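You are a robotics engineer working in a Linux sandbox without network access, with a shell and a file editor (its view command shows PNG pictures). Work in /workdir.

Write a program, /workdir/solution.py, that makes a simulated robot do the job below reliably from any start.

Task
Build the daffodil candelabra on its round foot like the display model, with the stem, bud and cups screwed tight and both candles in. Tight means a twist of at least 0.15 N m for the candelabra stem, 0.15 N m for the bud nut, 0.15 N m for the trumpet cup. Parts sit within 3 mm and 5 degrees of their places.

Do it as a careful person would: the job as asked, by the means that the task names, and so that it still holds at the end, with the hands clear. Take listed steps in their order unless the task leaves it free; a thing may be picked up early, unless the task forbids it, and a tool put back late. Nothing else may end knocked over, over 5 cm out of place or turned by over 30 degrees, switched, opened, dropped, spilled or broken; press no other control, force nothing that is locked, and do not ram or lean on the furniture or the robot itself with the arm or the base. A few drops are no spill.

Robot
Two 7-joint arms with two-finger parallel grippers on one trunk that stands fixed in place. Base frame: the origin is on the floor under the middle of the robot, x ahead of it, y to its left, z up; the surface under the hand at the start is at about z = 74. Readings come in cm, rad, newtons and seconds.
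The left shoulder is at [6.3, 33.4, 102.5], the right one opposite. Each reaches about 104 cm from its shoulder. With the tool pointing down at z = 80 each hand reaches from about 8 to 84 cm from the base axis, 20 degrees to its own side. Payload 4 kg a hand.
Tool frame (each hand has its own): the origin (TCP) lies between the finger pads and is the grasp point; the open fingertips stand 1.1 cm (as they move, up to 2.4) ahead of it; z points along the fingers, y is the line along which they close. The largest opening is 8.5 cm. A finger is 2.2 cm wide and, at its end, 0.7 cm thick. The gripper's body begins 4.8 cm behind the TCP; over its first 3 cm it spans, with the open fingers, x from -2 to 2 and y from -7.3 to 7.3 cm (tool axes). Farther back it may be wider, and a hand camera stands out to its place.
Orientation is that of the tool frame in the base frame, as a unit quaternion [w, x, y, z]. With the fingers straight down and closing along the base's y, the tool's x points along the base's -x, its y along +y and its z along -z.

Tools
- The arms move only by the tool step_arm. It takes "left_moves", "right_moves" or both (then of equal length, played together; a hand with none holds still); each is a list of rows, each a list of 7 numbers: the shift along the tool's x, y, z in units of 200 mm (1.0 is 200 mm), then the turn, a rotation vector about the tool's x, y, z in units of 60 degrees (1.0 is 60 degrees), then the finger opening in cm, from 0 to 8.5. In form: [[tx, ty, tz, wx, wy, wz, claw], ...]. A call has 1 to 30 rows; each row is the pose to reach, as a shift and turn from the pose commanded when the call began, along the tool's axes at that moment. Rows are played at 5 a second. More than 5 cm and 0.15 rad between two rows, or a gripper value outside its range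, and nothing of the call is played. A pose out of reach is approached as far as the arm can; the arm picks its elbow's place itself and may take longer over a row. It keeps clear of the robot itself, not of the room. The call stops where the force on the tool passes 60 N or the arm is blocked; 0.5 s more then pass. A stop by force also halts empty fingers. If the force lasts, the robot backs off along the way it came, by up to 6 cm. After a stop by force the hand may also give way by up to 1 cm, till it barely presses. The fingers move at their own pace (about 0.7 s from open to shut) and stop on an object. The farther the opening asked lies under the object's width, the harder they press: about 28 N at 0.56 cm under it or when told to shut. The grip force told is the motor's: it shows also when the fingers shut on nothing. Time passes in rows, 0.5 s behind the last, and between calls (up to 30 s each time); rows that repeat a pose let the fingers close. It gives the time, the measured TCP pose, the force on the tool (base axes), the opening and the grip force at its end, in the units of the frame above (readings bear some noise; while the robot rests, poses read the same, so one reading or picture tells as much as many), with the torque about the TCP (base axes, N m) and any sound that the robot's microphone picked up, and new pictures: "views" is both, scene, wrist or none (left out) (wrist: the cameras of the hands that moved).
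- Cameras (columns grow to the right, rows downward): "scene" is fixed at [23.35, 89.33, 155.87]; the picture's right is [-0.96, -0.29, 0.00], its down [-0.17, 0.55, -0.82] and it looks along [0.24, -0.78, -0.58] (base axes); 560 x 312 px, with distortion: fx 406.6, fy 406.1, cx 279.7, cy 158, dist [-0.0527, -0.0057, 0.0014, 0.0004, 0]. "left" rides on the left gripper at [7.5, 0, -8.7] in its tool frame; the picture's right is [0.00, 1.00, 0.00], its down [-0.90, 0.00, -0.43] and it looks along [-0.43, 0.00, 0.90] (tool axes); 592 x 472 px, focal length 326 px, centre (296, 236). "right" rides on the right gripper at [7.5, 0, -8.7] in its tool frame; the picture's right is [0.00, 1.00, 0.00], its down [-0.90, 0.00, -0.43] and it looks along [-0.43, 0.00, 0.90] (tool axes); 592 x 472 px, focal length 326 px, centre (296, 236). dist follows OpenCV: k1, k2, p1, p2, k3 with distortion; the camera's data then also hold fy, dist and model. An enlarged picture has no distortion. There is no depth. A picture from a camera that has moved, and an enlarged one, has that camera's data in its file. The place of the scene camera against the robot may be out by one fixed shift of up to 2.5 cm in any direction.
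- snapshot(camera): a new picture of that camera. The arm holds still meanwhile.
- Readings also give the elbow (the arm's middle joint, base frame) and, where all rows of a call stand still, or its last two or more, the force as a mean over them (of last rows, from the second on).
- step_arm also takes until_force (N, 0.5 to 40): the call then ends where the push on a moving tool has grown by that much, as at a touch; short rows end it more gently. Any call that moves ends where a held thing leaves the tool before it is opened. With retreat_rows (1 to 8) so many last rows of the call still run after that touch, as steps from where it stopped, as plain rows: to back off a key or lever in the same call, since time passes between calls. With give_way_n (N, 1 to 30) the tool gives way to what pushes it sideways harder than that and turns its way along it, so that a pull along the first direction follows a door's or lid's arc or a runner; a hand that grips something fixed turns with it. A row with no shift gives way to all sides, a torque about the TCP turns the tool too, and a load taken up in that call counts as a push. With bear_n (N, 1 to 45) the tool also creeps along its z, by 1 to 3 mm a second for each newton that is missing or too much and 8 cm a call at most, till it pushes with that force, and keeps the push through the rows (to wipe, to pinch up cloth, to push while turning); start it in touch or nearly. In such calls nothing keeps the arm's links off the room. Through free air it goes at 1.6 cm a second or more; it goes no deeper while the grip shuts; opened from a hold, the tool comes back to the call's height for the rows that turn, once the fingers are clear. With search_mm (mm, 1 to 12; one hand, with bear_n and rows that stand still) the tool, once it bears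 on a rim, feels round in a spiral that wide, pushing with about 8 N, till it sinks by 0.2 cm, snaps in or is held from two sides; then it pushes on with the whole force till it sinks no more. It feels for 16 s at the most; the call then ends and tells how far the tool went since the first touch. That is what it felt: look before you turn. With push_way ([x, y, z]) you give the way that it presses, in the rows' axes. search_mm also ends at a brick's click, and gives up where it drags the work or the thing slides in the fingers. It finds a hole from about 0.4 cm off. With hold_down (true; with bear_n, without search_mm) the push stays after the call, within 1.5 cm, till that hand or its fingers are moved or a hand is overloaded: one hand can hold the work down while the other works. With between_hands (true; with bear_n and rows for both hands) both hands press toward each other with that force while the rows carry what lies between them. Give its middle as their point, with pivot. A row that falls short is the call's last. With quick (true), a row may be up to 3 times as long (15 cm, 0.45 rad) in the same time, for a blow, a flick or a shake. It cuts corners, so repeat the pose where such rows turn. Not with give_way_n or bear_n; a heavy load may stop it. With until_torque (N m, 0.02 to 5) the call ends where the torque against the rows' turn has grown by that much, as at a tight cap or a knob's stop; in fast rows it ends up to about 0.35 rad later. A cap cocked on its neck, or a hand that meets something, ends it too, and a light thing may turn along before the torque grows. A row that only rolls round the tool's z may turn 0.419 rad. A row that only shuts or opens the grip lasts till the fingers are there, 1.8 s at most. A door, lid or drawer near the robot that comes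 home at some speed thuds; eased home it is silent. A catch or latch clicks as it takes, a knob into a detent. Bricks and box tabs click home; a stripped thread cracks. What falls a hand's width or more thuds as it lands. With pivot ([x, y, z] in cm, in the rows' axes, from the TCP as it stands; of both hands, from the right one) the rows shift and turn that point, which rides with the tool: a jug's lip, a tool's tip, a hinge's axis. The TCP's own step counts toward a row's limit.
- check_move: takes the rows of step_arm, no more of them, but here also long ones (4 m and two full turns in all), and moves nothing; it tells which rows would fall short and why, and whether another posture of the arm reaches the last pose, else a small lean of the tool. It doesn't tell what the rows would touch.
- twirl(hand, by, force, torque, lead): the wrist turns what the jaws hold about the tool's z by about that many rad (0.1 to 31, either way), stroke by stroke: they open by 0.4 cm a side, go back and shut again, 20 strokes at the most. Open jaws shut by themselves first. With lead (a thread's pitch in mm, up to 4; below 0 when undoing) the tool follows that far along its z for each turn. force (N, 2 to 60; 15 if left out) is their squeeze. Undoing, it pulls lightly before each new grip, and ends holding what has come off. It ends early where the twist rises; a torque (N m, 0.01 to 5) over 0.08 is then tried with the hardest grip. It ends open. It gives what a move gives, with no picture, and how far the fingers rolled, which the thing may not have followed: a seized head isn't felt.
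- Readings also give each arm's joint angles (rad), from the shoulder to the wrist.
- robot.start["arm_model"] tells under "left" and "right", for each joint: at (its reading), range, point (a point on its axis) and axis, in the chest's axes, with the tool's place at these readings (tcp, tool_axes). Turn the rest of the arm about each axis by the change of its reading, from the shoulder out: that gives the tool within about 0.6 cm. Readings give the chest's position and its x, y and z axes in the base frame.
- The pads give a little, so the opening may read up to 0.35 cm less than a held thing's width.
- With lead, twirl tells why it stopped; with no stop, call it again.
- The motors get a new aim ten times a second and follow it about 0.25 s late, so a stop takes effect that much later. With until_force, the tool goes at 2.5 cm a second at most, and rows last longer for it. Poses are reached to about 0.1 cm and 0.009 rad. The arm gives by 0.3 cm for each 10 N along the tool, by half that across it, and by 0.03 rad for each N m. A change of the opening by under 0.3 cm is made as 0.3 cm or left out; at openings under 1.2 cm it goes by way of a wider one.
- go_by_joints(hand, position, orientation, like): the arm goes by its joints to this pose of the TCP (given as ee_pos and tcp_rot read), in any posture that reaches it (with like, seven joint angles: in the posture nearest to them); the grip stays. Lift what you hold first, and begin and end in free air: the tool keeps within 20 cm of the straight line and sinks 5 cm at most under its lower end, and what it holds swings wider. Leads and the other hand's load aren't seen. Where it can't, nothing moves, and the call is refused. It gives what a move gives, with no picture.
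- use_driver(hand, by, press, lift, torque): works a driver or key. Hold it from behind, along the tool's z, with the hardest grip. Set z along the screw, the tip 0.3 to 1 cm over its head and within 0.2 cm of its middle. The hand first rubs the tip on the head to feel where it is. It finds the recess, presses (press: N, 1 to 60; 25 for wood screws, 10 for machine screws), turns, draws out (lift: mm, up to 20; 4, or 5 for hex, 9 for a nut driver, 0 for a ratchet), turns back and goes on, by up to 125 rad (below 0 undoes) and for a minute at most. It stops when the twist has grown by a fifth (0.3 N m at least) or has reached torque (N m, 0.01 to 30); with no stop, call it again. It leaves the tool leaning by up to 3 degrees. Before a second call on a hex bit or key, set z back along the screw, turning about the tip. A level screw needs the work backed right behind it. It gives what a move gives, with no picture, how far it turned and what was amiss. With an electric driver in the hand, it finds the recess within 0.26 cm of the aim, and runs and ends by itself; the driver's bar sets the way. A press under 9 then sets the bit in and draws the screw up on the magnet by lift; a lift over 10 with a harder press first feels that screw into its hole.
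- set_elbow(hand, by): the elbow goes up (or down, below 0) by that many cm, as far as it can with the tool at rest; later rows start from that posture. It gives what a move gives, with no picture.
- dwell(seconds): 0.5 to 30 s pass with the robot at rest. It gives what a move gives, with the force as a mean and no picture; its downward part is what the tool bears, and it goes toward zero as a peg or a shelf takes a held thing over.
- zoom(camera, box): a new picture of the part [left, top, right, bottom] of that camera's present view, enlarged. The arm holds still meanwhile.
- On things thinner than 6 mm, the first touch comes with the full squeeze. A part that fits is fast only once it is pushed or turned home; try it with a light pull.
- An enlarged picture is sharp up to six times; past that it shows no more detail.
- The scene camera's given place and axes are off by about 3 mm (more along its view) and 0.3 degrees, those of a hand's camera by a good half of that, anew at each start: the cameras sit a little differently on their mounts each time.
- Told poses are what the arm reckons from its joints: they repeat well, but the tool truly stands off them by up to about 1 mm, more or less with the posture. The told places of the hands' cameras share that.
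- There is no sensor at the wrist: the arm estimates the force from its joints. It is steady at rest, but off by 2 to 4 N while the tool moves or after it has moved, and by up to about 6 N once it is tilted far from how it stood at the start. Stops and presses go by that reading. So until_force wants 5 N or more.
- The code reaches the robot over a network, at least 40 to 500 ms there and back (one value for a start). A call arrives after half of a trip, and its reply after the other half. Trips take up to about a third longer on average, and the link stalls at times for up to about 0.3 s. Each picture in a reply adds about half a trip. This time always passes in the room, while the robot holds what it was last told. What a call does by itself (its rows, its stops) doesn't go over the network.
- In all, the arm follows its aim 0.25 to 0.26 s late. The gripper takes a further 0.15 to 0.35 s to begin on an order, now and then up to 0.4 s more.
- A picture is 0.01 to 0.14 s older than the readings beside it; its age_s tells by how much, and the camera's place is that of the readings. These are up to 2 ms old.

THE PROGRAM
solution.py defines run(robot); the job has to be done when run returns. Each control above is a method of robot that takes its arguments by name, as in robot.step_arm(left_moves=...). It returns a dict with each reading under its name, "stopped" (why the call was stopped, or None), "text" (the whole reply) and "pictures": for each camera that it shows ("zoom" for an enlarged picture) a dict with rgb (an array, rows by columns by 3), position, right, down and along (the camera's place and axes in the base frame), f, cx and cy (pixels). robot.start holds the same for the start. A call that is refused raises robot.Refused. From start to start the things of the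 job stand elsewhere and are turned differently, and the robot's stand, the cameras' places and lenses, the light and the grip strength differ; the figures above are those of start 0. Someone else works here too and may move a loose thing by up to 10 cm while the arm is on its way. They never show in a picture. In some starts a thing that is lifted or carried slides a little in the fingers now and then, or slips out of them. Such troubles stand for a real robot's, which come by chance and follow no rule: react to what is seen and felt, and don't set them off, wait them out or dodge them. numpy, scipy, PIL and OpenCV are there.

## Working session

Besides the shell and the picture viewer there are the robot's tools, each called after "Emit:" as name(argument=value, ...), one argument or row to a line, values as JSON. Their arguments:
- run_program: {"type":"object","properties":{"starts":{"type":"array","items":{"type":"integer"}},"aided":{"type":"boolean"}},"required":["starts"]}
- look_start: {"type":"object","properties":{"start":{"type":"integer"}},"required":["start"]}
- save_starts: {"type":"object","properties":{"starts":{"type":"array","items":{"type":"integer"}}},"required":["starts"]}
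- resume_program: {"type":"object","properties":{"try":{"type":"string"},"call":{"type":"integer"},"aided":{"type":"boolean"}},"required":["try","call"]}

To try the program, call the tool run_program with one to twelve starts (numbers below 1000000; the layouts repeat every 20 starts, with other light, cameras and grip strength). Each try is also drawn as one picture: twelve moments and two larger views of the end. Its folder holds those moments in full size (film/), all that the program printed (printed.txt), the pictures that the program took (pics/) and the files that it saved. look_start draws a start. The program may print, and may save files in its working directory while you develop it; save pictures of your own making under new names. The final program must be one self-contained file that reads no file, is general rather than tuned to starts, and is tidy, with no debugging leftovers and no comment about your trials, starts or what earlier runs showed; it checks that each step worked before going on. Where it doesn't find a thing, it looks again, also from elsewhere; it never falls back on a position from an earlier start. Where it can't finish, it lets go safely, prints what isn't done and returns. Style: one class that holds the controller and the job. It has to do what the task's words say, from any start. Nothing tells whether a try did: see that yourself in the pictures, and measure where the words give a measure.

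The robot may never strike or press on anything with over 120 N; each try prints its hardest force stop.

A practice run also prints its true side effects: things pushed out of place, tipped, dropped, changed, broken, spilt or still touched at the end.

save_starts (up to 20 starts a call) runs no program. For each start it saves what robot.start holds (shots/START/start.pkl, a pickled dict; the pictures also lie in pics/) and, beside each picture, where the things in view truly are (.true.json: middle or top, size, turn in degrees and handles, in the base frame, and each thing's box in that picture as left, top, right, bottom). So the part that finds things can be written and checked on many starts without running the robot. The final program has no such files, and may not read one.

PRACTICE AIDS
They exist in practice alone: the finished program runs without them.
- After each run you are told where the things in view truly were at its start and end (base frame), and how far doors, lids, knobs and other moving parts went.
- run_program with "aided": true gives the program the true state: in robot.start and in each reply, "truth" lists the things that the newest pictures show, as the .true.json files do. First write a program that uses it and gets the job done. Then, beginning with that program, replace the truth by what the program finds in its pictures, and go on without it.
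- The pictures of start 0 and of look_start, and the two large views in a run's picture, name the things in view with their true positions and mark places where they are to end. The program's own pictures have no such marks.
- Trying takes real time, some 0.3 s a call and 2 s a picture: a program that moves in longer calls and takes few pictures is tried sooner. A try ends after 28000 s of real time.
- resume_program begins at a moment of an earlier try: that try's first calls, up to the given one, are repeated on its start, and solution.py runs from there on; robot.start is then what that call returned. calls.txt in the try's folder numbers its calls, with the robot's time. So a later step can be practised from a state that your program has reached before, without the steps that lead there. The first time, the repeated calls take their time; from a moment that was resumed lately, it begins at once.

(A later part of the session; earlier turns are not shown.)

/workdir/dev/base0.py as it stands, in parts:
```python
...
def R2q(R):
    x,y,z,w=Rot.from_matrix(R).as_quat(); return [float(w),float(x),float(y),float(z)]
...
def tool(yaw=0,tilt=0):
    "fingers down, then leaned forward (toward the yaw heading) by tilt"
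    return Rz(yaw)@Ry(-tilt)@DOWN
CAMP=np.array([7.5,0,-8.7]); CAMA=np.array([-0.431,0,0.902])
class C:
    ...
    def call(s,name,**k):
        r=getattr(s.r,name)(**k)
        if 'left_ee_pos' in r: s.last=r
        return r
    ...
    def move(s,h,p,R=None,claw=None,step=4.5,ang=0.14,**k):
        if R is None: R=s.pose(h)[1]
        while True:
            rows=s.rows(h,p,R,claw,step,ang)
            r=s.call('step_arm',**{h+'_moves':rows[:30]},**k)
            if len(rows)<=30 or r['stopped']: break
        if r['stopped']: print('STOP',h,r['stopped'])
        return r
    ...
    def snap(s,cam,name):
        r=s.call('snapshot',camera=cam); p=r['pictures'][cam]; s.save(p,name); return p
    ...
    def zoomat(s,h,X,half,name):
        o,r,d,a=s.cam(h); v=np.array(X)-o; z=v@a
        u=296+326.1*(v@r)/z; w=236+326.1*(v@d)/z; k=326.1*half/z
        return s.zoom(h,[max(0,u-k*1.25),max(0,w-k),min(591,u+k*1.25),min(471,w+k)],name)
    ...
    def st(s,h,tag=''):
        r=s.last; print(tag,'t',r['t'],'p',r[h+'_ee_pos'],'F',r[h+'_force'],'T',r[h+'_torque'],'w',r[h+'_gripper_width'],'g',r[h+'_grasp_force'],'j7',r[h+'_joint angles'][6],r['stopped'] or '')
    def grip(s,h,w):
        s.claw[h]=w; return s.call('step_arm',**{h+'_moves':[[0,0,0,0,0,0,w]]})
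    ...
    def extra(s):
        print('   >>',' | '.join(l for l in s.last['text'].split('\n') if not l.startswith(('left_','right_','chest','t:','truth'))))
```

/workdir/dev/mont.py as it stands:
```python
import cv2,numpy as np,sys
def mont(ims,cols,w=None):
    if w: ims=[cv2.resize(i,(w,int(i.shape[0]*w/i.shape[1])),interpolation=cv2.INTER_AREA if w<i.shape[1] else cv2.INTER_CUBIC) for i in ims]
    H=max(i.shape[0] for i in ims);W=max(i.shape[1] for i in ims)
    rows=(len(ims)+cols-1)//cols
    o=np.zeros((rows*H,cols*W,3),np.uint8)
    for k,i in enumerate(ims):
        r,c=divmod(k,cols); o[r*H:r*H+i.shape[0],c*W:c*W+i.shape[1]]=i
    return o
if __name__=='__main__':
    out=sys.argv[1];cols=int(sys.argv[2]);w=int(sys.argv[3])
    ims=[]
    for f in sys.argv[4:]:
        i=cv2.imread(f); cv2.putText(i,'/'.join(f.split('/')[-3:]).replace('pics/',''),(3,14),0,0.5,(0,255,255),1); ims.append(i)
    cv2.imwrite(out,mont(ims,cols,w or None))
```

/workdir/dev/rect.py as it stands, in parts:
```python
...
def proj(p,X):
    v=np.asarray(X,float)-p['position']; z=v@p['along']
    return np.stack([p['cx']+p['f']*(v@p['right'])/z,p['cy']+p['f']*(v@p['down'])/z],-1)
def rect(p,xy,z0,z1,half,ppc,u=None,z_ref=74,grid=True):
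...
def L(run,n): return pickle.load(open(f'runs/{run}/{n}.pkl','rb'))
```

```bash
cd /workdir; cut -c1-330 $(ls -d runs/* | tail -1)/printed.txt
```

```text
start t 36.7 p [44.89, 2.23, 86.94] F [-2.7, -0.7, -0.6] T [0.3, -0.09, 0.14] w 2.24 g 39.1 j7 1.728 stopped in row 18 (left hand): the force on the tool changed by as much as was asked; the commanded pose now lies on the row's line, as far along as the tool got
roll -4.53 {} t 42.0 p [44.96, 2.21, 86.9] F [-0.6, -1.2, -0.2] T [0.2, -0.12, 0.15] w 3.2 g 0.1 j7 -1.319 
grip t 43.2 p [45.07, 2.33, 86.9] F [0.4, -1.4, -0.7] T [0.14, -0.24, 0.11] w 2.24 g 38.4 j7 -1.312 
roll 5.60 {} t 48.1 p [45.07, 2.43, 86.81] F [-1.1, 1.7, -2.1] T [0.04, -0.13, 0.04] w 2.24 g 39.3 j7 2.639 
   TRUE candelabra foot [45.1, 2.5, 76.4] -8.0 0 [74.0, 78.7]
   TRUE candelabra stem [45.1, 2.5, 83.5] -49.0 0 [78.1, 88.9]
roll -5.45 {} t 54.7 p [44.98, 2.23, 86.81] F [1.1, -0.6, -0.8] T [0.17, 0.16, 0.11] w 3.2 g 0.2 j7 -1.14 
grip t 56.0 p [45.03, 2.29, 86.81] F [1.5, -0.5, -0.4] T [0.16, -0.02, 0.1] w 2.24 g 38.3 j7 -1.136 
roll 5.60 {} t 60.9 p [45.05, 2.4, 86.68] F [-3.1, 0.5, -0.9] T [0.22, -0.09, 0.26] w 2.24 g 39.0 j7 2.794 
   TRUE candelabra foot [45.0, 2.7, 76.4] -23.0 0 [74.0, 78.7]
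   TRUE candelabra stem [45.0, 2.7, 83.4] -10.0 0 [78.0, 88.8]
roll -5.59 {} t 67.2 p [44.98, 2.3, 86.77] F [0.1, -1.3, -0.5] T [0.16, 0.06, 0.05] w 3.2 g 0.0 j7 -1.121 
grip t 68.5 p [44.89, 2.34, 86.7] F [-1.7, -0.9, -0.4] T [0.33, 0.15, 0.02] w 2.24 g 38.5 j7 -1.121 
roll 5.60 {} t 73.5 p [45.03, 2.37, 86.63] F [-2.2, 0.9, -1.5] T [0.01, -0.05, 0.09] w 2.24 g 38.7 j7 2.793 
   TRUE candelabra foot [44.9, 2.8, 76.4] -54.0 0 [74.0, 78.7]
   TRUE candelabra stem [44.9, 2.8, 83.3] 30.0 0 [77.9, 88.7]
roll -5.60 {} t 80.1 p [44.95, 2.25, 86.56] F [0.9, -1.0, -0.1] T [0.1, 0.13, 0.06] w 3.2 g 0.1 j7 -1.166 
roll 1.50 {'bear_n': 25, 'until_torque': 0.25} t 86.0 p [45.01, 2.66, 85.26] F [-8.3, 9.4, 23.7] T [-0.11, -0.37, 0.04] w 2.28 g 37.7 j7 0.122 
   >> left joints allow a turn about the tool's z of: [4.363, -3.665]
   TRUE candelabra foot [45.3, 2.5, 76.4] -55.0 0 [74.0, 78.7]
   TRUE candelabra stem [45.3, 2.5, 83.2] -37.0 0 [77.8, 88.6]
roll 1.50 {'bear_n': 25, 'until_torque': 0.25} t 91.0 p [45.55, 2.69, 85.07] F [-1.3, 9.0, 24.6] T [-0.02, -0.11, 0.24] w 2.24 g 38.0 j7 1.337 
   >> left joints allow a turn about the tool's z of: [2.793, -5.061]
   TRUE candelabra foot [45.5, 2.4, 76.3] -57.0 0 [74.0, 78.7]
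   TRUE candelabra stem [45.5, 2.4, 83.2] -124.0 0 [77.8, 88.6]
roll 1.50 {'bear_n': 25, 'until_torque': 0.25} t 93.3 p [45.57, 2.39, 84.88] F [-0.1, -0.2, 0.3] T [0.18, 0.12, 0.14] w 2.2 g 38.8 j7 1.758 stopped in row 6 (left hand): the torque grew by the amount asked; the commanded pose is now the measured one
   >> left joints allow a turn about the tool's z of: [2.269, -5.585] | stopped in row 6 (left hand): the torque grew by the amount asked; the commanded pose is now the measured one
   TRUE candelabra foot [45.5, 2.3, 76.3] -57.0 0 [74.0, 78.7]
   TRUE candelabra stem [45.5, 2.3, 83.2] -139.0 0 [77.8, 88.6]
```

```bash
cd /workdir; cat >> dev/base0.py <<'E'

def rodr(k,a):
    K=np.array([[0,-k[2],k[1]],[k[2],0,-k[0]],[-k[1],k[0],0]])
    return np.eye(3)+np.sin(a)*K+(1-np.cos(a))*K@K
class Arm:
    def __init__(s,start,h):
        m=start['arm_model'][h]; o=np.array(start['chest position']); A=np.array(start['chest axes']).T
        s.at=np.array(m['at']); s.rng=np.array(m['range']); s.pt=np.array(m['point'])@A.T+o; s.ax=np.array(m['axis'])@A.T
        s.ax/=np.linalg.norm(s.ax,axis=1)[:,None]
        s.tcp=A@np.array(m['tcp'])+o; s.R=A@np.array(m['tool_axes']).T; s.side=1 if h=='left' else -1
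    def fk(s,q):
        R=np.eye(3); t=np.zeros(3); P=[];Z=[]
        for i in range(7):
            P.append(R@s.pt[i]+t); Z.append(R@s.ax[i])
            Ri=rodr(s.ax[i],q[i]-s.at[i]); t=t+R@(s.pt[i]-Ri@s.pt[i]); R=R@Ri
        return R@s.tcp+t,R@s.R,np.array(P),np.array(Z)
    def ik(s,p,R,q3=0.,q=None):
        if q is None:
            w=np.array(p)-31*R[:,2]-s.pt[1]; az=np.arctan2(w[1],w[0])
            q=np.array([-az*s.side,0.5,q3,1.4,0,1.2,0.])
            _,R0,_,_=s.fk(q); 
            v=R0.T@R[:,0]; q[6]=np.arctan2(v[1],v[0])*s.side
        q=np.array(q,float); free=[0,1,3,4,5,6]
        for _ in range(40):
            p0,R0,P,Z=s.fk(q); e=np.r_[(p-p0)/30,Rot.from_matrix(R@R0.T).as_rotvec()]
            if np.linalg.norm(e)<1e-4: break
            J=np.c_[np.cross(Z,p0-P)/30,Z].T[:,free]
            d=np.linalg.solve(J.T@J+1e-4*np.eye(6),J.T@e); q[free]+=d*min(1,.5/np.abs(d).max())
        else: return None
        return (q+np.pi)%(2*np.pi)-np.pi
E
cat > dev/e1.py <<'E'
def run(robot):
    c=C(robot); A={h:Arm(robot.start,h) for h in('left','right')}
    T=[time.time()]
    def tick(tag):
        print(f'   wall {tag}: {time.time()-T[0]:.1f} abs {time.time()%10000:.0f} sim {c.last["t"]}'); T[0]=time.time()
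    def go(h,p,R):
        q=A[h].ik(np.array(p,float),R); print('ik',None if q is None else q.round(2))
        try:
            c.call('go_by_joints',hand=h,position=[float(x) for x in p],orientation=R2q(R),like=[float(x) for x in np.clip(q,A[h].rng[:,0],A[h].rng[:,1])]); c.st(h,'go'); print(c.last[h+'_joint angles']); c.extra()
        except robot.Refused as e: print('refused',e)
        tick('go')
    go('right',[45,-45,110],tool(90))
    go('left',[42,12,100],tool(90))
    R=tool(90,55); cam=np.array([42,12,112])-42*(R@CAMA)
    go('right',cam-R@CAMP,R)
    for k,(yaw,w) in enumerate([(90,8.5),(180,8.5),(270,8.5),(270,3),(270,0)]):
        c.grip('left',w); tick('grip')
        go('left',[42,12,100],tool(yaw))
        c.zoomat('right',[42,12,112],17,f'g{k}'); tick('zoom')
    c.zoomat('right',[42,12,103],7,f'g5'); tick('zoom')
    c.call('dwell',seconds=10); tick('dwell')
    c.snap('left','s'); tick('snap')
    c.move('left',[42,30,100],step=.7); tick('move')
E
cat dev/base0.py dev/e1.py > solution.py
```

```text
(no output)
```

Emit:
run_program(
  starts=[10,11,12],
)

```text
start 10: the program ran to its end; ended at 54 s after 22 calls; force stops 0; side effects: none; picture: runs/006_start10/film.png
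truly, at the start (base frame, cm): candelabra foot middle [49.9, 0.8, 76.3], turned -80.0 degrees; leaf collar middle [70.0, 30.6, 76.1], turned 31.0 degrees; candelabra arm middle [61.2, 26.8, 78.6], turned -93.0 degrees; petal ring middle [42.6, -16.1, 77.0], turned -90.0 degrees; lilac candle middle [63.4, -18.2, 79.8], turned -70.0 degrees; petal ring middle [42.6, -25.6, 77.0], turned -90.0 degrees; lilac candle middle [65.6, -24.4, 79.8], turned -70.0 degrees; candelabra stem middle [52.2, 34.8, 80.8], turned -93.0 degrees; bud nut middle [65.4, -10.6, 75.2], turned -108.0 degrees; trumpet cup middle [53.0, -6.9, 75.4], turned -18.0 degrees; trumpet cup middle [69.0, -2.4, 75.9], turned 176.0 degrees; parts board middle [56.7, 27.0, 76.4], turned -93.0 degrees; parts board middle [47.1, -23.1, 75.5], turned -90.0 degrees; finished display model middle [82.8, 1.7, 92.1], turned -82.0 degrees; candle block middle [64.5, -21.3, 75.3], turned -70.0 degrees; display riser middle [82.8, 1.7, 76.5], turned -82.0 degrees
truly, at the end (base frame, cm): candelabra foot middle [49.9, 0.8, 76.3], turned -80.0 degrees; leaf collar middle [70.0, 30.6, 76.1], turned 31.0 degrees; candelabra arm middle [61.2, 26.8, 78.6], turned -93.0 degrees; petal ring middle [42.6, -16.1, 77.0], turned -90.0 degrees; lilac candle middle [63.4, -18.2, 79.8], turned -70.0 degrees; petal ring middle [42.6, -25.6, 77.0], turned -90.0 degrees; lilac candle middle [65.6, -24.4, 79.8], turned -70.0 degrees; candelabra stem middle [52.2, 34.8, 80.8], turned -93.0 degrees; bud nut middle [65.4, -10.6, 75.2], turned -108.0 degrees; trumpet cup middle [53.0, -6.9, 75.4], turned -18.0 degrees; trumpet cup middle [69.0, -2.4, 75.9], turned 176.0 degrees; parts board middle [56.7, 27.0, 76.4], turned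 -93.0 degrees
ik [-0.3   0.23  0.    1.43  0.    1.49 -1.27]
go t 11.7 p [44.99, -45.01, 110.01] F [0.2, 1.8, 0.8] T [-0.28, 0.09, -0.04] w 8.51 g 0.0 j7 -1.276 
[-0.323, 0.229, -0.028, 1.422, 0.007, 1.492, -1.276]
   >> 
   wall go: 10.2 abs 534 sim 11.7
ik [ 0.53  0.3   0.    1.65 -0.    1.19  1.05]
go t 16.1 p [42.0, 11.97, 100.04] F [-0.6, -0.1, 0.2] T [0.14, 0.02, 0.12] w 8.51 g 0.1 j7 1.033 
[0.508, 0.302, -0.026, 1.649, 0.01, 1.19, 1.033]
   >> 
   wall go: 5.6 abs 540 sim 16.1
ik [-0.28  0.16  0.    1.61 -0.91  1.68 -1.24]
go t 19.4 p [41.98, -17.97, 120.05] F [0.2, -0.9, -2.2] T [0.12, 0.06, -0.15] w 8.51 g 0.1 j7 -1.253 
[-0.325, 0.161, -0.052, 1.609, -0.904, 1.674, -1.253]
   >> 
   wall go: 3.7 abs 543 sim 19.4
   wall grip: 1.4 abs 545 sim 20.2
ik [ 0.53  0.3   0.    1.65 -0.    1.19  1.05]
go t 20.9 p [42.0, 11.98, 100.02] F [-0.8, -0.2, 0.5] T [0.06, -0.1, 0.08] w 8.51 g 0.0 j7 1.035 
[0.506, 0.304, -0.026, 1.649, 0.01, 1.192, 1.035]
   >> 
   wall go: 0.7 abs 545 sim 20.9
   wall zoom: 1.9 abs 547 sim 20.9
   wall grip: 0.9 abs 548 sim 21.8
ik [ 0.53  0.3   0.    1.65 -0.    1.19 -0.52]
go t 27.0 p [42.03, 12.02, 100.04] F [0.1, 0.6, 1.4] T [-0.01, 0.07, -0.03] w 8.51 g 0.0 j7 -0.522 
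[0.524, 0.3, 0.002, 1.651, -0.003, 1.189, -0.522]
   >> 
   wall go: 5.0 abs 553 sim 27.0
   wall zoom: 1.4 abs 554 sim 27.0
   wall grip: 0.7 abs 555 sim 27.9
ik [ 0.53  0.3   0.    1.65 -0.    1.19 -2.1 ]
go t 33.1 p [42.01, 11.95, 100.01] F [0.2, 0.2, 1.4] T [0.05, 0.1, 0.07] w 8.51 g 0.0 j7 -2.087 
[0.541, 0.3, 0.019, 1.653, -0.005, 1.185, -2.087]
   >> 
   wall go: 4.6 abs 560 sim 33.1
   wall zoom: 1.2 abs 561 sim 33.1
   wall grip: 1.6 abs 563 sim 34.8
ik [ 0.53  0.3   0.    1.65 -0.    1.19 -2.1 ]
go t 35.5 p [42.01, 11.95, 100.02] F [0.4, 0.0, 1.4] T [0.08, 0.12, 0.06] w 3.04 g 0.0 j7 -2.087 
[0.541, 0.298, 0.019, 1.653, -0.005, 1.185, -2.087]
   >> 
   wall go: 0.7 abs 563 sim 35.5
   wall zoom: 0.9 abs 564 sim 35.5
   wall grip: 1.1 abs 565 sim 37.0
ik [ 0.53  0.3   0.    1.65 -0.    1.19 -2.1 ]
go t 37.7 p [42.01, 11.96, 100.02] F [0.3, 0.0, 1.3] T [0.07, 0.11, 0.06] w 0.0 g 25.5 j7 -2.087 
[0.541, 0.298, 0.019, 1.655, -0.005, 1.185, -2.087]
   >> 
   wall go: 0.8 abs 566 sim 37.7
   wall zoom: 0.9 abs 567 sim 37.7
   wall zoom: 0.8 abs 568 sim 37.7
   wall dwell: 9.5 abs 577 sim 48.5
   wall snap: 1.3 abs 579 sim 48.5
   wall move: 6.3 abs 585 sim 54.3

start 11: the program ran to its end; ended at 57 s after 22 calls; force stops 0; side effects: none; picture: runs/006_start11/film.png
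truly, at the start (base frame, cm): candelabra foot middle [34.7, 6.8, 76.3], turned -78.0 degrees; leaf collar middle [67.8, 6.3, 76.1], turned -69.0 degrees; candelabra arm middle [64.1, 22.9, 78.6], turned -76.0 degrees; petal ring middle [45.5, -19.6, 77.0], turned -88.0 degrees; lilac candle middle [70.3, -14.5, 79.8], turned -111.0 degrees; petal ring middle [45.8, -29.0, 77.0], turned -88.0 degrees; lilac candle middle [68.0, -20.7, 79.8], turned -111.0 degrees; candelabra stem middle [53.1, 27.9, 80.8], turned -76.0 degrees; bud nut middle [35.6, -17.2, 75.2], turned -107.0 degrees; trumpet cup middle [60.1, -8.8, 75.9], turned 94.0 degrees; trumpet cup middle [60.2, -1.1, 75.9], turned -20.0 degrees; parts board middle [50.2, -26.4, 75.5], turned -88.0 degrees; parts board middle [59.8, 21.8, 76.4], turned -76.0 degrees; candle block middle [69.1, -17.6, 75.3], turned -111.0 degrees; finished display model middle [82.8, -0.9, 92.1], turned -91.0 degrees
truly, at the end (base frame, cm): candelabra foot middle [34.7, 6.8, 76.3], turned -78.0 degrees; leaf collar middle [67.8, 6.3, 76.1], turned -69.0 degrees; candelabra arm middle [64.1, 22.9, 78.6], turned -76.0 degrees; petal ring middle [45.5, -19.6, 77.0], turned -88.0 degrees; lilac candle middle [70.3, -14.5, 79.8], turned -111.0 degrees; petal ring middle [45.8, -29.0, 77.0], turned -88.0 degrees; lilac candle middle [68.0, -20.7, 79.8], turned -111.0 degrees; candelabra stem middle [53.1, 27.9, 80.8], turned -76.0 degrees; bud nut middle [35.6, -17.2, 75.2], turned -107.0 degrees; trumpet cup middle [60.1, -8.8, 75.9], turned 94.0 degrees; trumpet cup middle [60.2, -1.1, 75.9], turned -20.0 degrees; parts board middle [59.8, 21.8, 76.4], turned -76.0 degrees
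ik [-0.3   0.23  0.    1.42  0.    1.49 -1.27]
go t 11.5 p [45.01, -45.09, 109.99] F [0.3, 0.9, -1.8] T [0.05, -0.08, 0.07] w 8.5 g 0.0 j7 -1.26 
[-0.274, 0.227, 0.037, 1.424, -0.005, 1.491, -1.26]
   >> 
   wall go: 9.2 abs 533 sim 11.5
ik [0.52 0.3  0.   1.65 0.   1.19 1.05]
go t 16.9 p [42.02, 11.97, 100.01] F [-0.6, 0.8, 0.2] T [-0.22, -0.16, -0.17] w 8.5 g 0.0 j7 1.033 
[0.496, 0.304, -0.038, 1.648, 0.012, 1.19, 1.033]
   >> 
   wall go: 5.8 abs 539 sim 16.9
ik [-0.28  0.16  0.    1.61 -0.91  1.68 -1.24]
go t 20.3 p [41.99, -17.99, 120.09] F [0.9, 0.5, -0.3] T [0.09, 0.07, -0.2] w 8.5 g 0.0 j7 -1.248 
[-0.333, 0.161, -0.061, 1.611, -0.906, 1.672, -1.248]
   >> 
   wall go: 3.9 abs 543 sim 20.3
   wall grip: 0.9 abs 544 sim 21.2
ik [0.52 0.3  0.   1.65 0.   1.19 1.05]
go t 22.1 p [42.03, 11.99, 100.0] F [-1.2, 0.7, 0.9] T [-0.21, -0.05, -0.22] w 8.5 g 0.1 j7 1.033 
[0.496, 0.304, -0.038, 1.648, 0.012, 1.19, 1.033]
   >> 
   wall go: 0.9 abs 545 sim 22.1
   wall zoom: 2.1 abs 547 sim 22.1
   wall grip: 0.7 abs 548 sim 23.1
ik [ 0.52  0.3   0.    1.65  0.    1.19 -0.52]
go t 28.4 p [41.98, 11.98, 100.0] F [-2.1, 1.8, -0.4] T [-0.37, -0.31, -0.07] w 8.5 g 0.0 j7 -0.518 
[0.534, 0.3, 0.016, 1.653, -0.009, 1.189, -0.518]
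   >> 
   wall go: 4.6 abs 552 sim 28.4
   wall zoom: 1.5 abs 554 sim 28.4
   wall grip: 0.8 abs 555 sim 29.5
ik [ 0.52  0.3   0.    1.65  0.    1.19 -2.1 ]
go t 34.8 p [41.99, 11.97, 99.99] F [-1.2, 2.4, -0.8] T [-0.48, -0.16, -0.11] w 8.5 g 0.0 j7 -2.093 
[0.538, 0.298, 0.017, 1.655, -0.005, 1.185, -2.093]
   >> 
   wall go: 5.3 abs 560 sim 34.8
   wall zoom: 1.3 abs 561 sim 34.8
   wall grip: 1.5 abs 563 sim 36.5
ik [ 0.52  0.3   0.    1.65  0.    1.19 -2.1 ]
go t 37.3 p [42.0, 11.97, 99.99] F [-1.4, 2.3, -0.9] T [-0.46, -0.19, -0.11] w 2.97 g 0.1 j7 -2.093 
[0.538, 0.298, 0.017, 1.655, -0.005, 1.185, -2.093]
   >> 
   wall go: 0.8 abs 563 sim 37.3
   wall zoom: 1.0 abs 564 sim 37.3
   wall grip: 1.1 abs 566 sim 39.0
ik [ 0.52  0.3   0.    1.65  0.    1.19 -2.1 ]
go t 39.8 p [42.0, 11.97, 99.99] F [-1.3, 2.5, -1.1] T [-0.49, -0.17, -0.11] w 0.0 g 29.4 j7 -2.093 
[0.538, 0.298, 0.017, 1.655, -0.005, 1.185, -2.093]
   >> 
   wall go: 0.8 abs 566 sim 39.8
   wall zoom: 1.1 abs 567 sim 39.8
   wall zoom: 1.1 abs 569 sim 39.8
   wall dwell: 9.1 abs 578 sim 50.9
   wall snap: 1.3 abs 579 sim 50.9
   wall move: 6.5 abs 586 sim 56.9

start 12: the program ran to its end; ended at 61 s after 22 calls; force stops 0; side effects: none; picture: runs/006_start12/film.png
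truly, at the start (base frame, cm): candelabra foot middle [51.7, 4.8, 76.3], turned 7.0 degrees; leaf collar middle [66.2, 1.7, 76.1], turned -131.0 degrees; candelabra arm middle [51.7, 28.9, 78.6], turned -77.0 degrees; petal ring middle [43.1, -15.6, 77.0], turned -108.0 degrees; lilac candle middle [61.6, -15.1, 79.8], turned -87.0 degrees; petal ring middle [40.2, -24.6, 77.0], turned -108.0 degrees; lilac candle middle [61.9, -21.7, 79.8], turned -87.0 degrees; candelabra stem middle [40.8, 34.2, 80.8], turned -77.0 degrees; bud nut middle [61.8, -7.3, 75.2], turned 63.0 degrees; trumpet cup middle [38.7, 7.2, 75.9], turned -139.0 degrees; trumpet cup middle [37.4, -5.4, 75.9], turned -32.0 degrees; parts board middle [47.4, 28.0, 76.4], turned -77.0 degrees; parts board middle [45.2, -23.6, 75.5], turned -108.0 degrees; candle block middle [61.8, -18.4, 75.3], turned -87.0 degrees; finished display model middle [83.4, -6.3, 92.1], turned -81.0 degrees
truly, at the end (base frame, cm): candelabra foot middle [51.7, 4.8, 76.3], turned 7.0 degrees; leaf collar middle [66.2, 1.7, 76.1], turned -131.0 degrees; candelabra arm middle [51.7, 28.9, 78.6], turned -77.0 degrees; petal ring middle [43.1, -15.6, 77.0], turned -108.0 degrees; lilac candle middle [61.6, -15.1, 79.8], turned -87.0 degrees; petal ring middle [40.2, -24.6, 77.0], turned -108.0 degrees; lilac candle middle [61.9, -21.7, 79.8], turned -87.0 degrees; candelabra stem middle [40.8, 34.2, 80.8], turned -77.0 degrees; bud nut middle [61.8, -7.3, 75.2], turned 63.0 degrees; trumpet cup middle [38.7, 7.2, 75.9], turned -139.0 degrees; trumpet cup middle [37.4, -5.4, 75.9], turned -32.0 degrees; parts board middle [47.4, 28.0, 76.4], turned -77.0 degrees
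ik [-0.3   0.23  0.    1.42  0.    1.49 -1.27]
go t 11.3 p [45.06, -45.04, 110.0] F [-0.6, -0.2, -1.6] T [-0.09, -0.19, 0.12] w 8.53 g 0.1 j7 -1.265 
[-0.293, 0.23, 0.012, 1.421, -0.002, 1.494, -1.265]
   >> 
   wall go: 10.7 abs 536 sim 11.3
ik [ 0.53  0.3   0.    1.65 -0.    1.19  1.05]
go t 16.9 p [41.98, 11.95, 100.07] F [-0.9, -0.9, 0.1] T [0.21, -0.17, 0.11] w 8.53 g 0.0 j7 1.031 
[0.489, 0.302, -0.049, 1.649, 0.014, 1.189, 1.031]
   >> 
   wall go: 5.6 abs 541 sim 16.9
ik [-0.28  0.16  0.    1.61 -0.91  1.68 -1.24]
go t 20.6 p [41.99, -17.98, 120.09] F [-0.9, 1.6, -4.0] T [0.2, -0.12, -0.25] w 8.53 g 0.0 j7 -1.251 
[-0.302, 0.159, -0.024, 1.611, -0.909, 1.677, -1.251]
   >> 
   wall go: 4.7 abs 546 sim 20.6
   wall grip: 1.0 abs 547 sim 21.6
ik [ 0.53  0.3   0.    1.65 -0.    1.19  1.05]
go t 22.6 p [41.98, 11.96, 100.04] F [-1.6, -0.5, -0.7] T [0.21, -0.3, 0.1] w 8.53 g 0.1 j7 1.033 
[0.489, 0.302, -0.049, 1.649, 0.014, 1.189, 1.033]
   >> 
   wall go: 1.1 abs 548 sim 22.6
   wall zoom: 2.5 abs 550 sim 22.6
   wall grip: 1.0 abs 551 sim 24.1
ik [ 0.53  0.3   0.    1.65 -0.    1.19 -0.52]
go t 29.6 p [41.98, 11.96, 99.99] F [-0.2, -0.6, 0.8] T [0.11, -0.11, 0.05] w 8.53 g 0.1 j7 -0.518 
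[0.536, 0.3, 0.014, 1.653, -0.005, 1.187, -0.518]
   >> 
   wall go: 4.9 abs 556 sim 29.6
   wall zoom: 1.7 abs 558 sim 29.6
   wall grip: 0.8 abs 559 sim 31.1
ik [ 0.53  0.3   0.    1.65 -0.    1.19 -2.1 ]
go t 36.7 p [42.04, 12.02, 100.0] F [-0.4, -1.1, -0.4] T [0.09, -0.12, 0.11] w 8.53 g 0.0 j7 -2.086 
[0.548, 0.298, 0.033, 1.655, -0.01, 1.185, -2.086]
   >> 
   wall go: 4.3 abs 563 sim 36.7
   wall zoom: 1.5 abs 565 sim 36.7
   wall grip: 1.3 abs 566 sim 38.7
ik [ 0.53  0.3   0.    1.65 -0.    1.19 -2.1 ]
go t 39.8 p [42.04, 12.02, 99.99] F [-0.3, -1.1, -0.4] T [0.1, -0.11, 0.12] w 3.0 g 0.0 j7 -2.084 
[0.548, 0.298, 0.033, 1.655, -0.01, 1.185, -2.084]
   >> 
   wall go: 0.9 abs 567 sim 39.8
   wall zoom: 1.1 abs 568 sim 39.8
   wall grip: 1.3 abs 569 sim 41.7
ik [ 0.53  0.3   0.    1.65 -0.    1.19 -2.1 ]
go t 42.7 p [42.04, 12.02, 99.99] F [-0.3, -1.1, -0.4] T [0.09, -0.11, 0.12] w 0.0 g 21.9 j7 -2.084 
[0.548, 0.298, 0.033, 1.655, -0.01, 1.185, -2.084]
   >> 
   wall go: 1.3 abs 571 sim 42.7
   wall zoom: 1.1 abs 572 sim 42.7
   wall zoom: 1.0 abs 573 sim 42.7
   wall dwell: 10.0 abs 583 sim 54.5
   wall snap: 1.7 abs 584 sim 54.5
   wall move: 6.4 abs 591 sim 61.0
```

```bash
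cd /workdir; cut -c1-230 runs/*_start10/printed.txt | tail -52; for s in 11 12; do grep wall runs/*_start$s/printed.txt | sed -n '1p;$p'; done
```

```text
[-0.323, 0.229, -0.028, 1.422, 0.007, 1.492, -1.276]
   >> 
   wall go: 10.2 abs 534 sim 11.7
ik [ 0.53  0.3   0.    1.65 -0.    1.19  1.05]
go t 16.1 p [42.0, 11.97, 100.04] F [-0.6, -0.1, 0.2] T [0.14, 0.02, 0.12] w 8.51 g 0.1 j7 1.033 
[0.508, 0.302, -0.026, 1.649, 0.01, 1.19, 1.033]
   >> 
   wall go: 5.6 abs 540 sim 16.1
ik [-0.28  0.16  0.    1.61 -0.91  1.68 -1.24]
go t 19.4 p [41.98, -17.97, 120.05] F [0.2, -0.9, -2.2] T [0.12, 0.06, -0.15] w 8.51 g 0.1 j7 -1.253 
[-0.325, 0.161, -0.052, 1.609, -0.904, 1.674, -1.253]
   >> 
   wall go: 3.7 abs 543 sim 19.4
   wall grip: 1.4 abs 545 sim 20.2
ik [ 0.53  0.3   0.    1.65 -0.    1.19  1.05]
go t 20.9 p [42.0, 11.98, 100.02] F [-0.8, -0.2, 0.5] T [0.06, -0.1, 0.08] w 8.51 g 0.0 j7 1.035 
[0.506, 0.304, -0.026, 1.649, 0.01, 1.192, 1.035]
   >> 
   wall go: 0.7 abs 545 sim 20.9
   wall zoom: 1.9 abs 547 sim 20.9
   wall grip: 0.9 abs 548 sim 21.8
ik [ 0.53  0.3   0.    1.65 -0.    1.19 -0.52]
go t 27.0 p [42.03, 12.02, 100.04] F [0.1, 0.6, 1.4] T [-0.01, 0.07, -0.03] w 8.51 g 0.0 j7 -0.522 
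[0.524, 0.3, 0.002, 1.651, -0.003, 1.189, -0.522]
   >> 
   wall go: 5.0 abs 553 sim 27.0
   wall zoom: 1.4 abs 554 sim 27.0
   wall grip: 0.7 abs 555 sim 27.9
ik [ 0.53  0.3   0.    1.65 -0.    1.19 -2.1 ]
go t 33.1 p [42.01, 11.95, 100.01] F [0.2, 0.2, 1.4] T [0.05, 0.1, 0.07] w 8.51 g 0.0 j7 -2.087 
[0.541, 0.3, 0.019, 1.653, -0.005, 1.185, -2.087]
   >> 
   wall go: 4.6 abs 560 sim 33.1
   wall zoom: 1.2 abs 561 sim 33.1
   wall grip: 1.6 abs 563 sim 34.8
ik [ 0.53  0.3   0.    1.65 -0.    1.19 -2.1 ]
go t 35.5 p [42.01, 11.95, 100.02] F [0.4, 0.0, 1.4] T [0.08, 0.12, 0.06] w 3.04 g 0.0 j7 -2.087 
[0.541, 0.298, 0.019, 1.653, -0.005, 1.185, -2.087]
   >> 
   wall go: 0.7 abs 563 sim 35.5
   wall zoom: 0.9 abs 564 sim 35.5
   wall grip: 1.1 abs 565 sim 37.0
ik [ 0.53  0.3   0.    1.65 -0.    1.19 -2.1 ]
go t 37.7 p [42.01, 11.96, 100.02] F [0.3, 0.0, 1.3] T [0.07, 0.11, 0.06] w 0.0 g 25.5 j7 -2.087 
[0.541, 0.298, 0.019, 1.655, -0.005, 1.185, -2.087]
   >> 
   wall go: 0.8 abs 566 sim 37.7
   wall zoom: 0.9 abs 567 sim 37.7
   wall zoom: 0.8 abs 568 sim 37.7
   wall dwell: 9.5 abs 577 sim 48.5
   wall snap: 1.3 abs 579 sim 48.5
   wall move: 6.3 abs 585 sim 54.3
   wall go: 9.2 abs 533 sim 11.5
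   wall move: 6.5 abs 586 sim 56.9
   wall go: 10.7 abs 536 sim 11.3
   wall move: 6.4 abs 591 sim 61.0
```

```bash
cd /workdir; python3 - <<'E'
import sys; sys.path.insert(0,'dev')
from rect import *
R='006_start10'
ims=[rect(L(R,f'g{k}'),(42,12),95,133,14,17,None,100) for k in range(5)]+[rect(L(R,'g5'),(42,12),96,110,7,34,None,100)]
cv2.imwrite('view/a.png',mont(ims,3))
E
```

```text
(no output)
```

View /workdir/view/a.png

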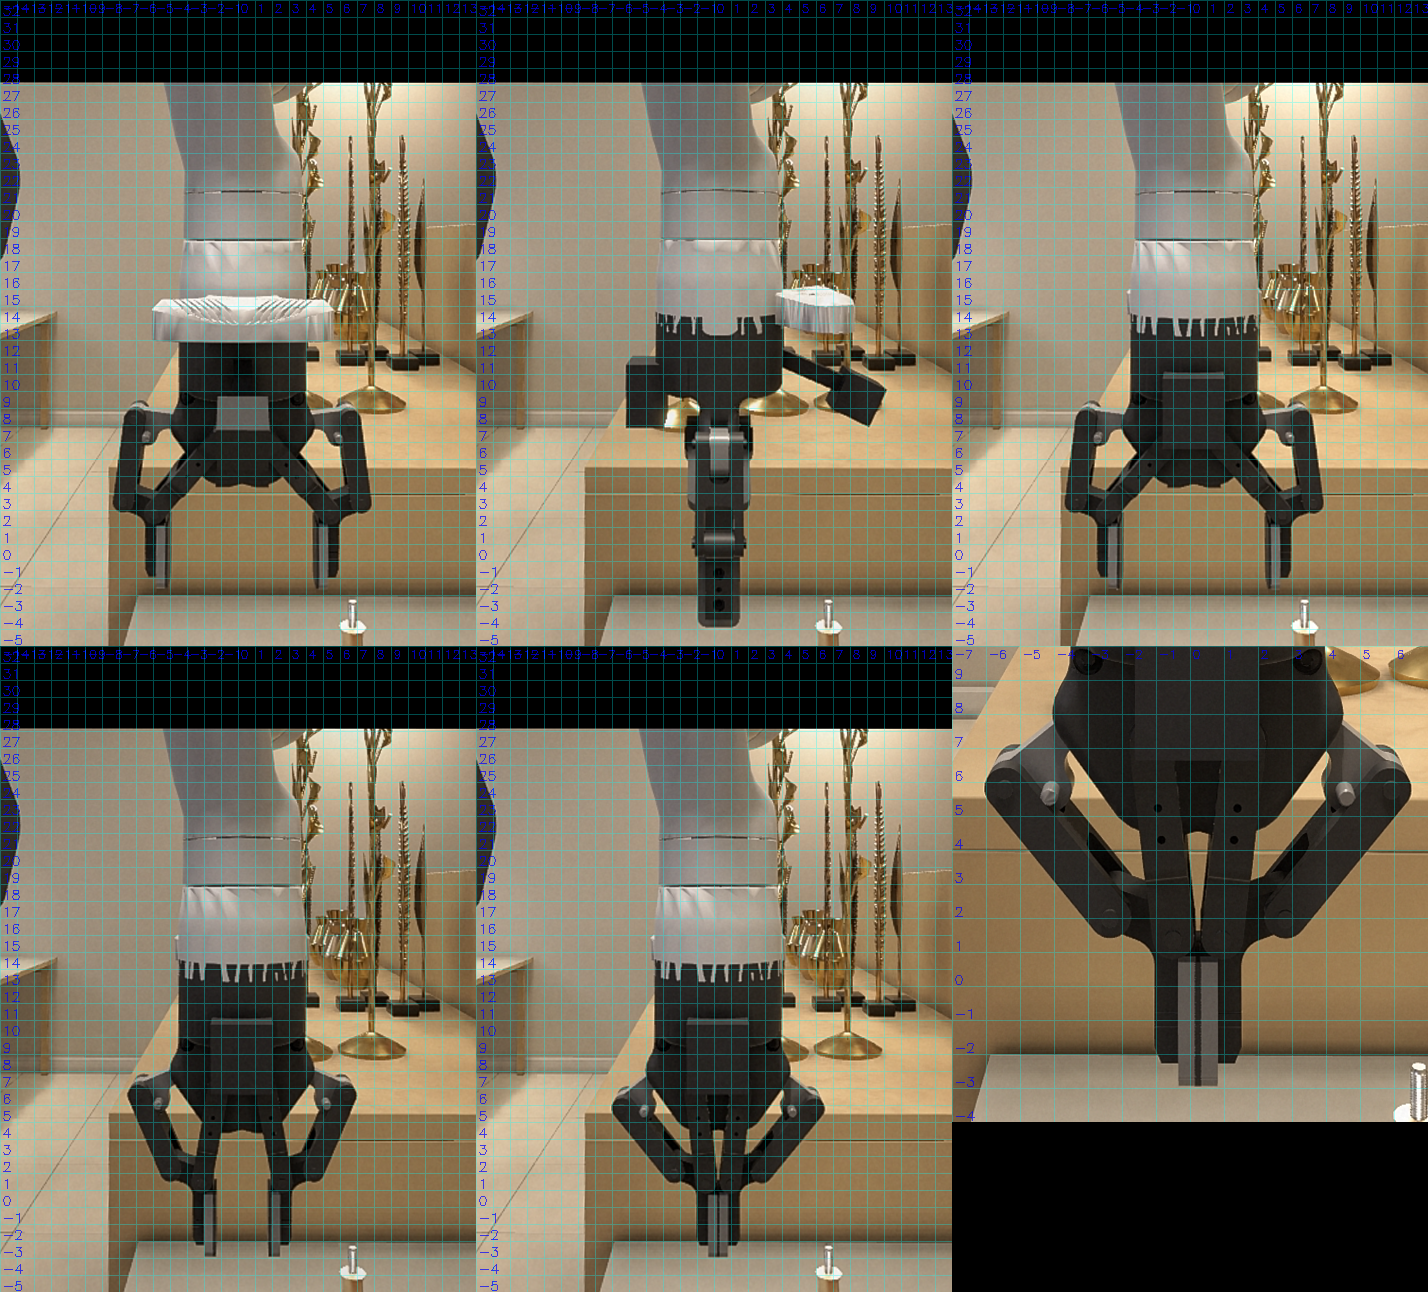

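```bash
cd /workdir; cat >> dev/rect.py <<'E'
def top(p,xy,z,half,ppc,grid=True,yaw=0,hy=None):
    hy=hy or half
    a=np.arange(-half,half,1/ppc); b=np.arange(hy,-hy,-1/ppc); c,s=np.cos(np.radians(yaw)),np.sin(np.radians(yaw))
    X=np.array([*xy,z])+a[None,:,None]*np.array([c,s,0])+b[:,None,None]*np.array([-s,c,0])
    m=proj(p,X).astype(np.float32)
    im=cv2.remap(p['rgb'][...,::-1].copy(),m[...,0]-.5,m[...,1]-.5,cv2.INTER_CUBIC)
    if grid:
        o=im.copy()
        for k in range(-int(half),int(half)+1,grid):
            x=int(round((k+half)*ppc)); cv2.line(o,(x,0),(x,im.shape[0]),(255,255,0),1); cv2.putText(im,str(k),(x+2,12),0,.4,(255,0,0),1)
        for k in range(-int(hy),int(hy)+1,grid):
            y=int(round((hy-k)*ppc)); cv2.line(o,(0,y),(im.shape[1],y),(255,255,0),1); cv2.putText(im,str(k),(2,y-2),0,.4,(255,0,0),1)
        im=cv2.addWeighted(im,.7,o,.3,0)
    return im
E
python3 - <<'E'
import sys; sys.path.insert(0,'dev')
from rect import *
R='003_start10'
a=rect(L('004_start3','r2'),(45,2.3),73,82,6,50)
b=rect(L(R,'foot'),(49.9,.8),71,80,6,50)
u=np.array([np.cos(np.radians(-93)),np.sin(np.radians(-93)),0])
c=rect(L(R,'arm'),(61.2,26.8),74,83,12,50,u)
d=top(L(R,'petal'),(42.6,-25.6),77.2,4,56,yaw=-90)
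p=pickle.load(open('shots/7/start.pkl','rb'))['pictures']['scene']
e=top(p,(0,0),89.6,60,3.7,grid=10)
p=pickle.load(open('shots/3/start.pkl','rb'))['pictures']['scene']
f=top(p,(0,0),89.6,60,3.7,grid=10)
cv2.imwrite('view/a.png',mont([np.hstack([a,b]),c,np.hstack([d[:444],e[:444],f[:444]])],1))
E
```

```text
(no output)
```

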